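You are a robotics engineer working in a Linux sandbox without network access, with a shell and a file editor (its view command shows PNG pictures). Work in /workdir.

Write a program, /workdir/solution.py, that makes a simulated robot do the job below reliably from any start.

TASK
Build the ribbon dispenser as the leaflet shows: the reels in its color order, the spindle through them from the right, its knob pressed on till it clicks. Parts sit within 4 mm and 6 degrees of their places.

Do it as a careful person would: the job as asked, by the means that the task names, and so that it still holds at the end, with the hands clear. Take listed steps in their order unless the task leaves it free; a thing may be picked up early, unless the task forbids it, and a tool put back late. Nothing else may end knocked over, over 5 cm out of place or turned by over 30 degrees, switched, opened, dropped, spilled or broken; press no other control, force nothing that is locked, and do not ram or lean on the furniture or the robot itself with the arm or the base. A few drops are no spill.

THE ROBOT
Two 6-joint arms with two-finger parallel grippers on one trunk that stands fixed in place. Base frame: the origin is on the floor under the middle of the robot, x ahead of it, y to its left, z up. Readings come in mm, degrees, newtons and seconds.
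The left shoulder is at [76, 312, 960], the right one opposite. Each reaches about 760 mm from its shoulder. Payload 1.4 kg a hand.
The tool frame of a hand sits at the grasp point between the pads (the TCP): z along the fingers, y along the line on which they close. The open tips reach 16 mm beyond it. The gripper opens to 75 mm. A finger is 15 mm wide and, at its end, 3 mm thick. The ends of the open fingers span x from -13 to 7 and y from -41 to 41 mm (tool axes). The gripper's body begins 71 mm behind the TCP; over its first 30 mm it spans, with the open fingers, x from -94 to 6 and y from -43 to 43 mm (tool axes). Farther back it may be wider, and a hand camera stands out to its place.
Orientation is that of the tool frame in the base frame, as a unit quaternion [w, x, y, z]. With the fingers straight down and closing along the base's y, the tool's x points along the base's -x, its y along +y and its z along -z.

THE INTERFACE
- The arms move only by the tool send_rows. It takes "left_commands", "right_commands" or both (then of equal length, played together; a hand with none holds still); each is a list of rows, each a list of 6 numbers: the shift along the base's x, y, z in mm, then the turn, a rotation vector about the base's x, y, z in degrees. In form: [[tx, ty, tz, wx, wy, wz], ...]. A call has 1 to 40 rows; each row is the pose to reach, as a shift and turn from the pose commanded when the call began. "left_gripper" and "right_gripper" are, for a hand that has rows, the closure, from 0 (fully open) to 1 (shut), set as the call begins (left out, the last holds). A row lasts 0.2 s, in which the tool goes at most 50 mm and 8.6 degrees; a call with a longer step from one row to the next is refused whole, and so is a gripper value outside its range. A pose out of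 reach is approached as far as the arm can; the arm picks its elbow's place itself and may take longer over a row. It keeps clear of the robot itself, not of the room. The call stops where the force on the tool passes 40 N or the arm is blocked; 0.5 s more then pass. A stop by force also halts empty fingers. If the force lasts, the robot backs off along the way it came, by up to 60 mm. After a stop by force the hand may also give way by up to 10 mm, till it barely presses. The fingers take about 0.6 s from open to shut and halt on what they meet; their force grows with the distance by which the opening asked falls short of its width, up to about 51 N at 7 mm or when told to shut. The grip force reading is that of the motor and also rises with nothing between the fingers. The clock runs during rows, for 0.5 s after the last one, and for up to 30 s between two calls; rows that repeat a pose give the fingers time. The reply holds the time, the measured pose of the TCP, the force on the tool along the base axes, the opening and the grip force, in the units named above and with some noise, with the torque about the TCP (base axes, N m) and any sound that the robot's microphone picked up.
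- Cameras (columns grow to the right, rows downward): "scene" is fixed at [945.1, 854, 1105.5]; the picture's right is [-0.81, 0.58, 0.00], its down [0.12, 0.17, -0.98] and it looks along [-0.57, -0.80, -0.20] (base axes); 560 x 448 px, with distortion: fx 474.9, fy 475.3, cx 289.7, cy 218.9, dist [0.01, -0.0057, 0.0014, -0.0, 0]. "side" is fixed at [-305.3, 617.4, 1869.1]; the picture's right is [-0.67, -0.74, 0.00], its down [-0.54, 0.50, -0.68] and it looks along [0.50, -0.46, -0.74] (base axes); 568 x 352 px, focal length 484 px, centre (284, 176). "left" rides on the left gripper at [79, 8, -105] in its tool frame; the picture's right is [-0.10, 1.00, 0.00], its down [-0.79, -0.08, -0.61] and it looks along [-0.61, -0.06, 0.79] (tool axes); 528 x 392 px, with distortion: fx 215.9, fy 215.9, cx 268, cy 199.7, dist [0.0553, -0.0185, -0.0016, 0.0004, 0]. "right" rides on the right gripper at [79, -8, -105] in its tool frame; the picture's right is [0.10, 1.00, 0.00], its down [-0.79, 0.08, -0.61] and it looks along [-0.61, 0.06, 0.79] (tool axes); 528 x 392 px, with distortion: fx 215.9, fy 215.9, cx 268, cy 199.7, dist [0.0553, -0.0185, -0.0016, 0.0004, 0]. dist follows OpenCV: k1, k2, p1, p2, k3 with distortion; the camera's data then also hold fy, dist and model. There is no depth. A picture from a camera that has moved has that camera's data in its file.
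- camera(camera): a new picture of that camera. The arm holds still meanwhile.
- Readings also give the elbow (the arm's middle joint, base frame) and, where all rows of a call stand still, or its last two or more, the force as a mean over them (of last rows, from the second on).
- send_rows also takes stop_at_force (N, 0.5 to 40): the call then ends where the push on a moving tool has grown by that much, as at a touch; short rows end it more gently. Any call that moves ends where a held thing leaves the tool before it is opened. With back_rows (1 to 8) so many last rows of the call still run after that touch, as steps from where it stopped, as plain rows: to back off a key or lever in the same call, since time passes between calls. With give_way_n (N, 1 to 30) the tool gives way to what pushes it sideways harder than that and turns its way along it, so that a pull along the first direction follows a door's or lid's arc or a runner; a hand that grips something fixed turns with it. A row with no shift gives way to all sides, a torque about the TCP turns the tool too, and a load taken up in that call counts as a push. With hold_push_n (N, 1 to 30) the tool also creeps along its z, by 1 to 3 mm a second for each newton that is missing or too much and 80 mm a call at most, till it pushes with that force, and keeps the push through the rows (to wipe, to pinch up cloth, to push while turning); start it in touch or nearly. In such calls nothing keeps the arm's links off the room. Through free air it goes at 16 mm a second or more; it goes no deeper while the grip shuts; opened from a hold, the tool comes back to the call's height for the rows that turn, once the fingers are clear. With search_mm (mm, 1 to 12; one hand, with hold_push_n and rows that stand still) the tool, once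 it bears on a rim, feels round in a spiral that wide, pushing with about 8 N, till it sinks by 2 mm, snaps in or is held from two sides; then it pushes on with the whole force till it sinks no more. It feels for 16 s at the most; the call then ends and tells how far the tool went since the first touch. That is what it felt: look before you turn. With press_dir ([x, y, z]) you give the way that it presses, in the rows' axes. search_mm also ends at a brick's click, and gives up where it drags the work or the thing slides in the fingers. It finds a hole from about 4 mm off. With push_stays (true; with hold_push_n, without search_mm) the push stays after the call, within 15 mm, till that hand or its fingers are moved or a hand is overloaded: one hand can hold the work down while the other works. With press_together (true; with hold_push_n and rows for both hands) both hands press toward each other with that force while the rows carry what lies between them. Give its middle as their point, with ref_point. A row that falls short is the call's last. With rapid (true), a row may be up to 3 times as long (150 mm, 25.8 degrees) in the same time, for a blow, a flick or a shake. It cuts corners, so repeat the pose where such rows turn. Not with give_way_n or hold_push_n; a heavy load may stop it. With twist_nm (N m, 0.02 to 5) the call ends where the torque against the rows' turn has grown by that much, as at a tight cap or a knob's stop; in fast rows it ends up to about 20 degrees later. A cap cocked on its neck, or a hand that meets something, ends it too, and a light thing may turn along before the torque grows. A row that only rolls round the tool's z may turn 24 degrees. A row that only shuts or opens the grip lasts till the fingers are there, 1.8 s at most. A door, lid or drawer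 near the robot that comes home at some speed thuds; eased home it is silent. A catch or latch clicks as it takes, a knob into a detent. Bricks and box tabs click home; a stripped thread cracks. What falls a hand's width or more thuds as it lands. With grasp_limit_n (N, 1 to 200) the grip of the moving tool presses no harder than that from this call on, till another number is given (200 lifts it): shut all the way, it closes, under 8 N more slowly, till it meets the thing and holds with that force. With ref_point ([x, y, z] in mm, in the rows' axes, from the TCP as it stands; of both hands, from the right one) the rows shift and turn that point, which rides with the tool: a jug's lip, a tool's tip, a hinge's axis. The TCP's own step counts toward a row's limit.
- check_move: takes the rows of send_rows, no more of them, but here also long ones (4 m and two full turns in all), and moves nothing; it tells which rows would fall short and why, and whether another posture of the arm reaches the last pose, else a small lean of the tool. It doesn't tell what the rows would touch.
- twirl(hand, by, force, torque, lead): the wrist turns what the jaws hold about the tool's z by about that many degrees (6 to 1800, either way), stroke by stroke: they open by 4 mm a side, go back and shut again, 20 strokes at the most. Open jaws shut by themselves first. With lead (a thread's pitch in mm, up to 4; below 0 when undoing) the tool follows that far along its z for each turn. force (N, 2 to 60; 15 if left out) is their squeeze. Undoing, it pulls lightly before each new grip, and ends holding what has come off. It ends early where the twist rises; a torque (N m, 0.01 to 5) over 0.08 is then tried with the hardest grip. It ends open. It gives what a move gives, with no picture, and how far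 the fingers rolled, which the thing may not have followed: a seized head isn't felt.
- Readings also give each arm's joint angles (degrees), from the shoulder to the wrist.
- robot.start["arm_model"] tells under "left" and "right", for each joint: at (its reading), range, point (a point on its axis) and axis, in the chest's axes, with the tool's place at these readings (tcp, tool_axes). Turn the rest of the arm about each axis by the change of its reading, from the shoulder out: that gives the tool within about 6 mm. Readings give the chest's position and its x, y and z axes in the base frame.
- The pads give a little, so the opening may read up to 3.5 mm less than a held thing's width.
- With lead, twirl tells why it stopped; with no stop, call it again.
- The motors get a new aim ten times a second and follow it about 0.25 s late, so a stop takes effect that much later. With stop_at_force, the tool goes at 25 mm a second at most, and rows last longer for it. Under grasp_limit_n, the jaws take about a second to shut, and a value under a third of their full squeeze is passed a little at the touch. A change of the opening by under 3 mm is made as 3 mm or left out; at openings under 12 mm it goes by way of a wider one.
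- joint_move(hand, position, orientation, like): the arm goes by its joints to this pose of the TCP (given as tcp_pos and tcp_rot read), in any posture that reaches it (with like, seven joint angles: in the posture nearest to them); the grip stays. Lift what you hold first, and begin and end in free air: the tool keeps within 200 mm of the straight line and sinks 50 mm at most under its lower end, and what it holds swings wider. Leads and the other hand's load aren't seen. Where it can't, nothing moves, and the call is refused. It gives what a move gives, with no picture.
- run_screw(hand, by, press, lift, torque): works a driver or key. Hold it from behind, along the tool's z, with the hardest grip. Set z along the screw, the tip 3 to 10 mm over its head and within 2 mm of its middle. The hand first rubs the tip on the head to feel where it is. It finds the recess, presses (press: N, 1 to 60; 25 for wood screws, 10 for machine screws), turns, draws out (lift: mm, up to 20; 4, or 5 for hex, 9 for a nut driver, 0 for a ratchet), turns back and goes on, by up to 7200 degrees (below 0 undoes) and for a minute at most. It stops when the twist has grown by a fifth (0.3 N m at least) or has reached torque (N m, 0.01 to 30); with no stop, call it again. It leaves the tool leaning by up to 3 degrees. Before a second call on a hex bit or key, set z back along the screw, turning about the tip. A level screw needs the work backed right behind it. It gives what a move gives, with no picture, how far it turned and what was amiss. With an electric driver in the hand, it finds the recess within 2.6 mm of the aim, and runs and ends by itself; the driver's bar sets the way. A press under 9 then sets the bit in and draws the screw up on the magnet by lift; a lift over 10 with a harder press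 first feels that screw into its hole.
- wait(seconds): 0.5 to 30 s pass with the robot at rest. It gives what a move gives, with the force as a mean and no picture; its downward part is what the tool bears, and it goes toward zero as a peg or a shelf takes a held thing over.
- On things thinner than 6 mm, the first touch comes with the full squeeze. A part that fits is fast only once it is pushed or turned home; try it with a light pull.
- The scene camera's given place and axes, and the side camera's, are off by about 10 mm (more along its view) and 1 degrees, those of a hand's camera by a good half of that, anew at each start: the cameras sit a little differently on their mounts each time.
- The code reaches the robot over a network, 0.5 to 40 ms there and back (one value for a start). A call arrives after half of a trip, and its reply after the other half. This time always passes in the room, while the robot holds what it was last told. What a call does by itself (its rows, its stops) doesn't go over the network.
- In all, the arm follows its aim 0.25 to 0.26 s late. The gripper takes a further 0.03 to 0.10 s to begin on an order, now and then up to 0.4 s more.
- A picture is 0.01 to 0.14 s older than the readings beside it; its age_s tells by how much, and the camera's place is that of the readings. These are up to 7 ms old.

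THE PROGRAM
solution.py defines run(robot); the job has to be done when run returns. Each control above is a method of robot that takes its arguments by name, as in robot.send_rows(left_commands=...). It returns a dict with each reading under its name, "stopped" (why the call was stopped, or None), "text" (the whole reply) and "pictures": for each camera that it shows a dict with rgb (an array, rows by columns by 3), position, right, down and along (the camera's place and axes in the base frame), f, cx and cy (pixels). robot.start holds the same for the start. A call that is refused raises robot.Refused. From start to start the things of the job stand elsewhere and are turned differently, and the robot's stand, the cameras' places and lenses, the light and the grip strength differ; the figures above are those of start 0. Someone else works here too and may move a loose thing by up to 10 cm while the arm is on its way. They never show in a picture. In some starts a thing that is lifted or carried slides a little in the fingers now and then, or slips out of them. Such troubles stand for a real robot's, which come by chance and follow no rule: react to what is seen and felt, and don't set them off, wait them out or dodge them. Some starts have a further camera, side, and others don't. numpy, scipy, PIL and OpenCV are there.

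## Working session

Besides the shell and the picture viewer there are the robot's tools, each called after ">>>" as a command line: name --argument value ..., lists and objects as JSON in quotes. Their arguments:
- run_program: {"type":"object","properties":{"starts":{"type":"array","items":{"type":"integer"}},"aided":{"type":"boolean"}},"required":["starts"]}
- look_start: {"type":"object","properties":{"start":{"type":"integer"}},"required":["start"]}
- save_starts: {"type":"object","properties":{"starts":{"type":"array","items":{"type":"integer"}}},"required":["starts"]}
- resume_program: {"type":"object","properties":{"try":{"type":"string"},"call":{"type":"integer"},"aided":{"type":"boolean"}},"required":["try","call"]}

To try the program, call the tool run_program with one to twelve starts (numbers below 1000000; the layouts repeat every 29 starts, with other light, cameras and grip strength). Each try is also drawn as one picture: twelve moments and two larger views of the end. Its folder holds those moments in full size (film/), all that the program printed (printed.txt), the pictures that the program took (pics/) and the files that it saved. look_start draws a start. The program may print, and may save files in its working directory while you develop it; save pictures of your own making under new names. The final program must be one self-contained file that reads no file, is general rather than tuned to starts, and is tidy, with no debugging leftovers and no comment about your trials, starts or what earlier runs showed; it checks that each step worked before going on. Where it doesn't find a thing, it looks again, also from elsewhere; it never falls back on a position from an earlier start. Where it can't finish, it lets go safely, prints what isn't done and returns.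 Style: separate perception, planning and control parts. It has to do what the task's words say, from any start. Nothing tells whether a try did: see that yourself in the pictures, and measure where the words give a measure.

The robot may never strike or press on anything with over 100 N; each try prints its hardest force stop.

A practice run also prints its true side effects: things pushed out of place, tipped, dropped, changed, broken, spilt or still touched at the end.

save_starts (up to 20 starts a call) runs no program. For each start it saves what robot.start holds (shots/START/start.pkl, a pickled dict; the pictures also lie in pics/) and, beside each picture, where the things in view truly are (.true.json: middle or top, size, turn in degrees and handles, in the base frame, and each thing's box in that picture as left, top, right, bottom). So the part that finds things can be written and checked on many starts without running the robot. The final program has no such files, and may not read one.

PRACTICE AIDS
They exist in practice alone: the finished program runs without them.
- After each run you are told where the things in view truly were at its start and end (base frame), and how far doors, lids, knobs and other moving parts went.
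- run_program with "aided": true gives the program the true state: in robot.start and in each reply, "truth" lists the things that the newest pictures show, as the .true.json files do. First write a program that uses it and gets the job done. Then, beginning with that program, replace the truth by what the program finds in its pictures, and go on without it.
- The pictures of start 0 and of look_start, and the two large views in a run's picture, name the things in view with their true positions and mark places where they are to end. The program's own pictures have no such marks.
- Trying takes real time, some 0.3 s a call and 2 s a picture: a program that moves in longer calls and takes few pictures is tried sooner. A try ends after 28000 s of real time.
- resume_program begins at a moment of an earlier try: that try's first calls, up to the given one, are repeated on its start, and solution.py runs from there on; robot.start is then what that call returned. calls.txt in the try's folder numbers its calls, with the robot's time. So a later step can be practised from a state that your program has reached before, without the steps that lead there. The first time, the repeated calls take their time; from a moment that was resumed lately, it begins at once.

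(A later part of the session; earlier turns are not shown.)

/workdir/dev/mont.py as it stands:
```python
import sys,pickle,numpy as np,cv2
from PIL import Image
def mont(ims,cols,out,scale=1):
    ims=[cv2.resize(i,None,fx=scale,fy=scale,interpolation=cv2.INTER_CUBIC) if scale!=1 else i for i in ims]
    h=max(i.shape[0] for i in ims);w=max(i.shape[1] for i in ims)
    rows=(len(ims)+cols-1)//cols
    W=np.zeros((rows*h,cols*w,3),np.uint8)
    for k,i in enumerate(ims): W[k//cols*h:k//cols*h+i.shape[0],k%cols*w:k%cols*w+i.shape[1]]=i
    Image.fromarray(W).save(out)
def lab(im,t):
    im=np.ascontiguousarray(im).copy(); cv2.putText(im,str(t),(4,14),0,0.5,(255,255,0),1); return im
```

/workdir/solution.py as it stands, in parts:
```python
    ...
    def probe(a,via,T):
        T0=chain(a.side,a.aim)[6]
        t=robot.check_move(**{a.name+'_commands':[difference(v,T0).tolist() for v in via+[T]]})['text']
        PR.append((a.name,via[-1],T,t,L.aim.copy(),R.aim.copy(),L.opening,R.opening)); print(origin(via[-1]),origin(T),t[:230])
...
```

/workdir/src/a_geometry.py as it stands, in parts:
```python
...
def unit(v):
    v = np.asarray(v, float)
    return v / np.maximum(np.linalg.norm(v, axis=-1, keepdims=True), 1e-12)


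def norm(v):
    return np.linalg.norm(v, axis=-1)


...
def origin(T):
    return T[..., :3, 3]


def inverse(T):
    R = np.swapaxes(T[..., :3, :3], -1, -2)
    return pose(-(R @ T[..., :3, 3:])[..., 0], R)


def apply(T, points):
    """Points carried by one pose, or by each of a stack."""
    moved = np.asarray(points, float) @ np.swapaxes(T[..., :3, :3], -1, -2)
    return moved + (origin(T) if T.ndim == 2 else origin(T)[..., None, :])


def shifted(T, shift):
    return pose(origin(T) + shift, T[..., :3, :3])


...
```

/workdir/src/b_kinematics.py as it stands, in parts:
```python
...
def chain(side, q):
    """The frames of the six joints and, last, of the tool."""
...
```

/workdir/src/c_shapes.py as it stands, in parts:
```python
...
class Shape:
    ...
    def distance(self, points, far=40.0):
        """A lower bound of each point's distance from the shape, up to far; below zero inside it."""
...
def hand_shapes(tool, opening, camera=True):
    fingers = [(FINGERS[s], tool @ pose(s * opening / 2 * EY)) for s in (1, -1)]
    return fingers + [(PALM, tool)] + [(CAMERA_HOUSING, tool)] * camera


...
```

View /workdir/view/a.png

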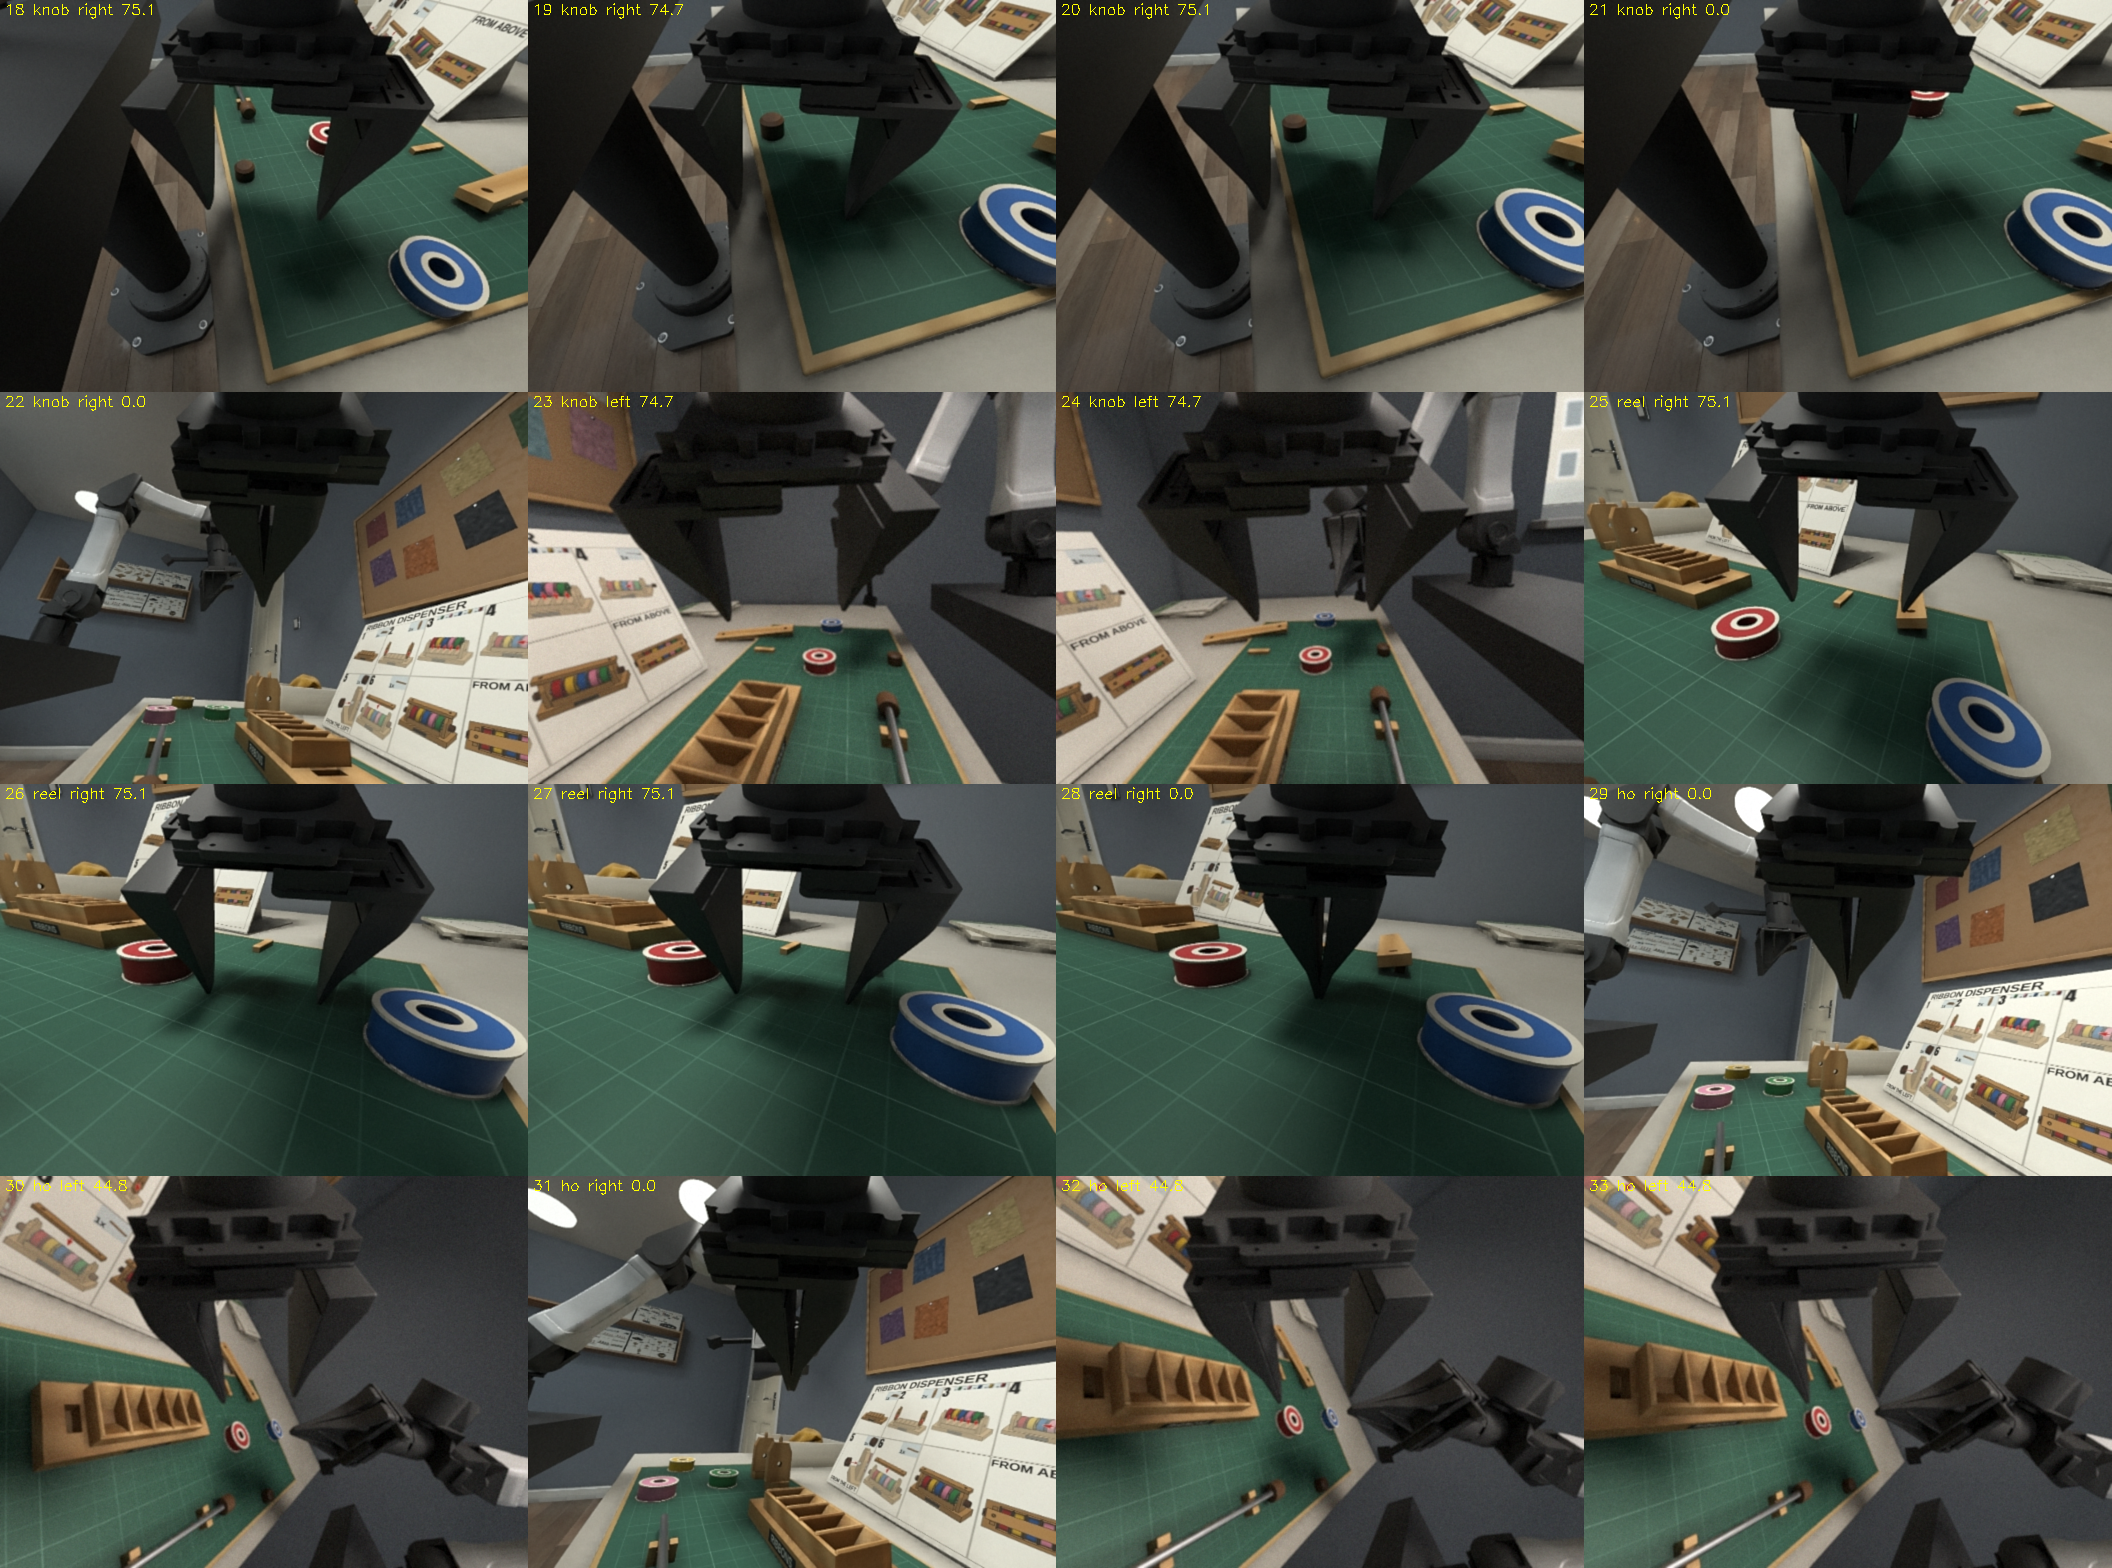

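```bash
cd /workdir; cat > dev/e5.py <<'E'
from lib import *
import re
from scipy.optimize import least_squares
PR=pickle.load(open('runs/011_start5/probe.pkl','rb'))
S=[];O=[]
for name,A,B,t,la,ra,lo,ro in PR:
    m=re.search(r'short by ([\d.]+) mm',t)
    if not m or 'joint 6' in t: continue
    T=shifted(B,unit(origin(A)-origin(B))*float(m.group(1)))
    (S if name=='right' else O).append((T,la,ra,lo,ro))
def gap(p,P):
    a=norm(np.maximum(np.stack([P[:,0]-p[0],abs(P[:,1])-p[1],np.maximum(P[:,2]-p[2],p[3]-P[:,2])],1),0))
    b=norm(np.maximum(np.stack([norm(P[:,:2]-[60,-300])-p[4],P[:,2]-1000],1),0))
    return a.min(),b.min()
p=[140,380,860,780,35]
for T,*_ in S:
    G=[gap(p,apply(P,s.cloud)) for s,P in hand_shapes(T,75)]; G=np.array(G)
    print(origin(T),T[:3,2],'cam',apply(T,[79,-8,-105]),'fing %.0f palm %.0f cam %.0f | col'%(G[:2,0].min(),G[2,0],G[3,0]),'%.0f %.0f %.0f'%(G[:2,1].min(),G[2,1],G[3,1]))
for T,la,ra,lo,ro in O:
    R=chain(-1,ra)[6]; D=np.array([[s2.distance(apply(inverse(P2)@P,s.cloud),90).min() for s2,P2 in hand_shapes(R,ro)] for s,P in hand_shapes(T,lo)])
    print(round(lo),origin(T),'ff %.0f fp %.0f pp %.0f cam %.0f'%(D[:2,:2].min(),min(D[:2,2].min(),D[2,:2].min()),D[2,2],min(D[3].min(),D[:,3].min())))
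E
python dev/e5.py
```

```text
[270. -60. 770.] [ 0.17  0.   -0.98] cam [173.97 -68.   859.69] fing 111 palm 106 cam 8 | col 226 235 193
[318. -60. 770.] [ 0.57  0.   -0.82] cam [193.06 -68.   810.7 ] fing 133 palm 105 cam 15 | col 242 243 197
[236. -60. 770.] [ 0.17  0.   -0.98] cam [ 212.02 -139.19  872.39] fing 22 palm 35 cam 33 | col 229 231 144
[180. -60. 810.] [ 0.17  0.   -0.98] cam [ 83.97 -68.   899.69] fing 23 palm 23 cam 21 | col 169 182 177
[318. -60. 810.] [ 0.57  0.   -0.82] cam [193.06 -68.   850.7 ] fing 133 palm 120 cam 15 | col 242 243 197
[235. -60. 810.] [ 0.17  0.   -0.98] cam [ 211.02 -139.19  912.39] fing 22 palm 39 cam 46 | col 229 231 143
[173. -60. 850.] [ 0.17  0.   -0.98] cam [ 76.97 -68.   939.69] fing 24 palm 52 cam 61 | col 166 179 177
[179. -60. 850.] [ 0.57  0.   -0.82] cam [ 54.06 -68.   890.7 ] fing 19 palm 36 cam 4 | col 157 169 177
[213. -60. 850.] [ 0.17  0.   -0.98] cam [ 189.02 -139.19  952.39] fing 19 palm 46 cam 72 | col 221 222 131
[ 270. -200.  770.] [ 0.17  0.   -0.98] cam [ 173.97 -208.    859.69] fing 111 palm 106 cam 8 | col 159 159 76
[ 318. -200.  770.] [ 0.57  0.   -0.82] cam [ 193.06 -208.    810.7 ] fing 133 palm 105 cam 15 | col 181 165 85
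[ 236. -200.  770.] [ 0.17  0.   -0.98] cam [ 212.02 -279.19  872.39] fing 22 palm 35 cam 33 | col 110 117 73
[ 180. -200.  810.] [ 0.17  0.   -0.98] cam [  83.97 -208.    899.69] fing 23 palm 23 cam 21 | col 73 76 37
[ 319. -200.  810.] [ 0.57  0.   -0.82] cam [ 194.06 -208.    850.7 ] fing 134 palm 121 cam 16 | col 182 166 85
[ 235. -200.  810.] [ 0.17  0.   -0.98] cam [ 211.02 -279.19  912.39] fing 22 palm 39 cam 46 | col 110 117 72
[ 173. -200.  850.] [ 0.17  0.   -0.98] cam [  76.97 -208.    939.69] fing 24 palm 52 cam 61 | col 66 70 37
[ 232. -200.  850.] [ 0.57  0.   -0.82] cam [ 107.06 -208.    890.7 ] fing 62 palm 62 cam 4 | col 97 90 38
[ 213. -200.  850.] [ 0.17  0.   -0.98] cam [ 189.02 -279.19  952.39] fing 19 palm 46 cam 72 | col 95 101 50
[ 132. -200.  900.] [ 0.17  0.   -0.98] cam [  35.97 -208.    989.69] fing 23 palm 100 cam 111 | col 30 38 37
[ 154. -200.  900.] [ 0.57  0.   -0.82] cam [  29.06 -208.    940.7 ] fing 30 palm 86 cam 54 | col 27 30 37
[ 147. -200.  900.] [ 0.17  0.   -0.98] cam [ 123.02 -279.19 1002.39] fing 18 palm 93 cam 121 | col 69 68 0
[ 270. -325.  770.] [ 0.17  0.   -0.98] cam [ 173.97 -333.    859.69] fing 111 palm 106 cam 8 | col 156 151 49
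[ 319. -325.  770.] [ 0.57  0.   -0.82] cam [ 194.06 -333.    810.7 ] fing 134 palm 106 cam 16 | col 179 146 61
[ 236. -325.  770.] [ 0.17  0.   -0.98] cam [ 212.02 -404.19  872.39] fing 22 palm 35 cam 41 | col 70 83 106
[ 222. -325.  810.] [ 0.17  0.   -0.98] cam [ 125.97 -333.    899.69] fing 65 palm 64 cam 21 | col 108 103 1
[ 319. -325.  810.] [ 0.57  0.   -0.82] cam [ 194.06 -333.    850.7 ] fing 134 palm 121 cam 16 | col 179 146 61
[ 235. -325.  810.] [ 0.17  0.   -0.98] cam [ 211.02 -404.19  912.39] fing 22 palm 39 cam 52 | col 69 82 105
[ 242. -325.  850.] [ 0.17  0.   -0.98] cam [ 145.97 -333.    939.69] fing 92 palm 97 cam 61 | col 128 123 21
[ 255. -325.  850.] [ 0.57  0.   -0.82] cam [ 130.06 -333.    890.7 ] fing 81 palm 80 cam 4 | col 115 83 0
[ 213. -325.  850.] [ 0.17  0.   -0.98] cam [ 189.02 -404.19  952.39] fing 19 palm 46 cam 75 | col 47 60 85
[ 230. -325.  900.] [ 0.17  0.   -0.98] cam [ 133.97 -333.    989.69] fing 90 palm 123 cam 111 | col 116 111 12
[ 275. -325.  900.] [ 0.57  0.   -0.82] cam [ 150.06 -333.    940.7 ] fing 126 palm 127 cam 54 | col 135 106 17
[ 199. -325.  900.] [ 0.17  0.   -0.98] cam [ 175.02 -404.19 1002.39] fing 30 palm 93 cam 122 | col 33 46 74
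[ 181. -480.  770.] [ 0.17  0.   -0.98] cam [  84.97 -488.    859.69] fing 43 palm 58 cam 72 | col 120 131 117
[ 205. -480.  770.] [ 0.57  0.   -0.82] cam [  80.06 -488.    810.7 ] fing 42 palm 55 cam 72 | col 119 125 117
[ 180. -480.  810.] [ 0.17  0.   -0.98] cam [  83.97 -488.    899.69] fing 44 palm 60 cam 75 | col 120 131 117
[ 205. -480.  810.] [ 0.57  0.   -0.82] cam [  80.06 -488.    850.7 ] fing 42 palm 58 cam 72 | col 119 125 117
[ 200. -325.  935.] [ 0.17  0.   -0.98] cam [ 103.97 -333.   1024.69] fing 81 palm 141 cam 146 | col 86 85 6
[ 200. -325.  851.] [ 0.17  0.   -0.98] cam [ 127.23 -381.91  944.79] fing 21 palm 48 cam 63 | col 50 55 32
[ 200. -325.  913.] [ 0.17 -0.   -0.98] cam [ 117.1  -280.35 1005.  ] fing 47 palm 109 cam 125 | col 72 70 0
[ 230. -325.  896.] [ 0.17  0.   -0.98] cam [ 133.97 -333.    985.69] fing 89 palm 119 cam 107 | col 116 111 12
[ 230. -325.  769.] [ 0.17  0.   -0.98] cam [ 157.23 -381.91  862.79] fing 33 palm 40 cam 0 | col 79 85 51
[ 230. -325.  769.] [ 0.17 -0.   -0.98] cam [ 147.1  -280.35  861.  ] fing 33 palm 40 cam 0 | col 97 96 19
[ 260. -325.  772.] [ 0.17  0.   -0.98] cam [ 163.97 -333.    861.69] fing 101 palm 96 cam 0 | col 146 141 39
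[ 260. -325.  766.] [ 0.17 -0.   -0.98] cam [ 177.1  -280.35  858.  ] fing 63 palm 70 cam 5 | col 123 124 48
75 [380. -12. 930.] ff -5 fp -21 pp -21 cam 3
75 [380.   1. 970.] ff -6 fp -13 pp -11 cam 5
75 [380.  59. 930.] ff -3 fp -6 pp -2 cam 2
75 [380.  39. 970.] ff 0 fp -14 pp -13 cam 2
75 [340.  48. 930.] ff -6 fp -12 pp -11 cam 23
75 [380.  23. 930.] ff -7 fp -14 pp -14 cam -1
75 [380.   6. 970.] ff 6 fp -27 pp -12 cam 0
75 [340.  51. 930.] ff -5 fp -14 pp -12 cam 19
75 [380.  59. 930.] ff -1 fp -12 pp -4 cam 0
75 [380.  81. 970.] ff -5 fp 3 pp 11 cam 30
75 [340.  37. 930.] ff -7 fp -3 pp -3 cam -13
75 [380.   7. 930.] ff -3 fp -14 pp -13 cam -15
75 [380.   4. 970.] ff -3 fp -28 pp -15 cam 0
75 [340.   0. 930.] ff -5 fp -14 pp -14 cam -12
75 [380. 146. 930.] ff 19 fp 37 pp 55 cam 72
75 [380. 136. 970.] ff 16 fp 27 pp 45 cam 58
75 [340. 145. 930.] ff 19 fp 36 pp 54 cam 56
75 [380. 116. 930.] ff -6 fp -14 pp -4 cam 39
75 [380. 112. 970.] ff -3 fp -5 pp 3 cam 40
75 [340. 138. 930.] ff 5 fp 1 pp 14 cam 34
20 [380. -16. 970.] ff -8 fp -17 pp -9 cam 11
20 [380.  59. 930.] ff 4 fp -4 pp -2 cam 21
20 [380.  39. 970.] ff -6 fp -10 pp -13 cam 2
20 [340.  48. 930.] ff -5 fp -3 pp -11 cam 40
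20 [380.  23. 930.] ff -6 fp -11 pp -14 cam 3
20 [380.   6. 970.] ff -8 fp -14 pp -12 cam 0
20 [340.  53. 930.] ff -7 fp -12 pp -12 cam 40
20 [380.  59. 930.] ff 4 fp -10 pp -4 cam 19
20 [380.  69. 970.] ff 15 fp 3 pp 0 cam 40
20 [340.  36. 930.] ff -1 fp -11 pp -4 cam -6
20 [380.   7. 930.] ff -7 fp -9 pp -13 cam -15
20 [380.   4. 970.] ff -7 fp -14 pp -15 cam 0
20 [340.  -1. 930.] ff -7 fp -11 pp -14 cam -11
20 [380. 146. 930.] ff 75 fp 64 pp 55 cam 86
20 [380. 136. 970.] ff 68 fp 55 pp 45 cam 76
20 [340. 143. 930.] ff 72 fp 62 pp 52 cam 71
20 [380. 116. 930.] ff 11 fp 2 pp -4 cam 58
20 [380. 112. 970.] ff 22 fp -2 pp 3 cam 60
20 [340. 138. 930.] ff 34 fp 23 pp 14 cam 50
```

```bash
cd /workdir; ls -la . src dev runs; wc -l src/*.py dev/*.py
```

```text
.:
total 40
drwxr-xr-x  9 agent agent 4096 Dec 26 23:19 .
drwxr-xr-x 22 root  root  4096 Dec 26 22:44 ..
drwxr-xr-x  3 agent agent 4096 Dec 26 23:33 dev
drwxr-xr-x  2 agent agent 4096 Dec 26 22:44 pics
drwxr-xr-x 12 agent agent 4096 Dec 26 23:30 runs
drwxr-xr-x 31 agent agent 4096 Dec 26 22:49 shots
-rw-r--r--  1 agent agent 3248 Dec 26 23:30 solution.py
drwxr-xr-x  2 agent agent 4096 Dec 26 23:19 src
drwxr-xr-x  3 agent agent 4096 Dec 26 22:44 start0
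drwxr-xr-x  2 agent agent 4096 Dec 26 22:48 view

dev:
total 50724
drwxr-xr-x 3 agent agent     4096 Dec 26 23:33 .
drwxr-xr-x 9 agent agent     4096 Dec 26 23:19 ..
drwxr-xr-x 2 agent agent     4096 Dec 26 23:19 __pycache__
-rw-r--r-- 1 agent agent     2301 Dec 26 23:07 c1.py
-rw-r--r-- 1 agent agent     1408 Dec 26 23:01 c2.py
-rw-r--r-- 1 agent agent      315 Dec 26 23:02 c3.py
-rw-r--r-- 1 agent agent     2038 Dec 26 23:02 c4.py
-rw-r--r-- 1 agent agent    58642 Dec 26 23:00 cal.pkl
-rw-r--r-- 1 agent agent     1240 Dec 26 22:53 cam.py
-rw-r--r-- 1 agent agent      515 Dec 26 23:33 e1.py
-rw-r--r-- 1 agent agent      426 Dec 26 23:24 e2.py
-rw-r--r-- 1 agent agent     1363 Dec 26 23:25 e3.py
-rw-r--r-- 1 agent agent     1139 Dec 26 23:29 e4.py
-rw-r--r-- 1 agent agent     1207 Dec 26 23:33 e5.py
-rw-r--r-- 1 agent agent     2947 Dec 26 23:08 exp_fine.py
-rw-r--r-- 1 agent agent      558 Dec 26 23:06 f1.py
-rw-r--r-- 1 agent agent      803 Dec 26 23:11 f2.py
-rw-r--r-- 1 agent agent      628 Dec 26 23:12 f3.py
-rw-r--r-- 1 agent agent      740 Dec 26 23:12 f4.py
-rw-r--r-- 1 agent agent      741 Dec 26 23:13 f5.py
-rw-r--r-- 1 agent agent      839 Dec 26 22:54 g1.py
-rw-r--r-- 1 agent agent      729 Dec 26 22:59 g2.py
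-rw-r--r-- 1 agent agent     2727 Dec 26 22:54 grid.py
-rw-r--r-- 1 agent agent     1349 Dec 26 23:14 h1.py
-rw-r--r-- 1 agent agent     1162 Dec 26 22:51 k0.py
-rw-r--r-- 1 agent agent      497 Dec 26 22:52 k1.py
-rw-r--r-- 1 agent agent     2274 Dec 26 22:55 kin.py
-rw-r--r-- 1 agent agent     1090 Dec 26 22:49 leaf.py
-rw-r--r-- 1 agent agent     1227 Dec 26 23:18 lib.py
-rw-r--r-- 1 agent agent      577 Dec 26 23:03 m1.py
-rw-r--r-- 1 agent agent     1457 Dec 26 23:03 m2.py
-rw-r--r-- 1 agent agent     1722 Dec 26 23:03 m3.py
-rw-r--r-- 1 agent agent      584 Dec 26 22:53 mont.py
-rw-r--r-- 1 agent agent     1206 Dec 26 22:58 plot.py
-rw-r--r-- 1 agent agent     5191 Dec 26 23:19 rig0.py
-rw-r--r-- 1 agent agent      609 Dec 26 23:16 t1.py
-rw-r--r-- 1 agent agent      482 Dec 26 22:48 tab.py
-rw-r--r-- 1 agent agent     1126 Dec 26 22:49 tab2.py
-rw-r--r-- 1 agent agent 51722410 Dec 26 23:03 views.pkl

runs:
total 48
drwxr-xr-x 12 agent agent 4096 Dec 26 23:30 .
drwxr-xr-x  9 agent agent 4096 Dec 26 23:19 ..
drwxr-xr-x  3 agent agent 4096 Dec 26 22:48 002_start1
drwxr-xr-x  4 agent agent 4096 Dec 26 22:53 004_start4
drwxr-xr-x  4 agent agent 4096 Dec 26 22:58 005_start2
drwxr-xr-x  4 agent agent 4096 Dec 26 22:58 005_start7
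drwxr-xr-x  4 agent agent 4096 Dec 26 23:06 006_start2
drwxr-xr-x  4 agent agent 4096 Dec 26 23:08 007_start2
drwxr-xr-x  4 agent agent 4096 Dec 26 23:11 008_start2
drwxr-xr-x  4 agent agent 4096 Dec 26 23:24 009_start5
drwxr-xr-x  4 agent agent 4096 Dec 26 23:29 010_start5
drwxr-xr-x  4 agent agent 4096 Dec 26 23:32 011_start5

src:
total 52
drwxr-xr-x 2 agent agent  4096 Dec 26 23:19 .
drwxr-xr-x 9 agent agent  4096 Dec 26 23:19 ..
-rw-r--r-- 1 agent agent  3036 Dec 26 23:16 a_geometry.py
-rw-r--r-- 1 agent agent  3869 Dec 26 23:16 b_kinematics.py
-rw-r--r-- 1 agent agent  7915 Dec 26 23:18 c_shapes.py
-rw-r--r-- 1 agent agent 10295 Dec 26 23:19 d_picture.py
-rw-r--r-- 1 agent agent  4167 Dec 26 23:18 e_fitting.py
-rw-r--r-- 1 agent agent  4357 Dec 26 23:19 f_calibration.py
   98 src/a_geometry.py
   76 src/b_kinematics.py
  148 src/c_shapes.py
  193 src/d_picture.py
   76 src/e_fitting.py
   90 src/f_calibration.py
   39 dev/c1.py
   21 dev/c2.py
    7 dev/c3.py
   30 dev/c4.py
   23 dev/cam.py
    5 dev/e1.py
    5 dev/e2.py
   19 dev/e3.py
   13 dev/e4.py
   21 dev/e5.py
   57 dev/exp_fine.py
   15 dev/f1.py
   18 dev/f2.py
   13 dev/f3.py
   18 dev/f4.py
   17 dev/f5.py
   20 dev/g1.py
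   14 dev/g2.py
   53 dev/grid.py
   22 dev/h1.py
   21 dev/k0.py
   13 dev/k1.py
   52 dev/kin.py
   24 dev/leaf.py
   17 dev/lib.py
   13 dev/m1.py
   25 dev/m2.py
   20 dev/m3.py
   11 dev/mont.py
   18 dev/plot.py
   81 dev/rig0.py
    9 dev/t1.py
   11 dev/tab.py
   19 dev/tab2.py
 1445 total
```

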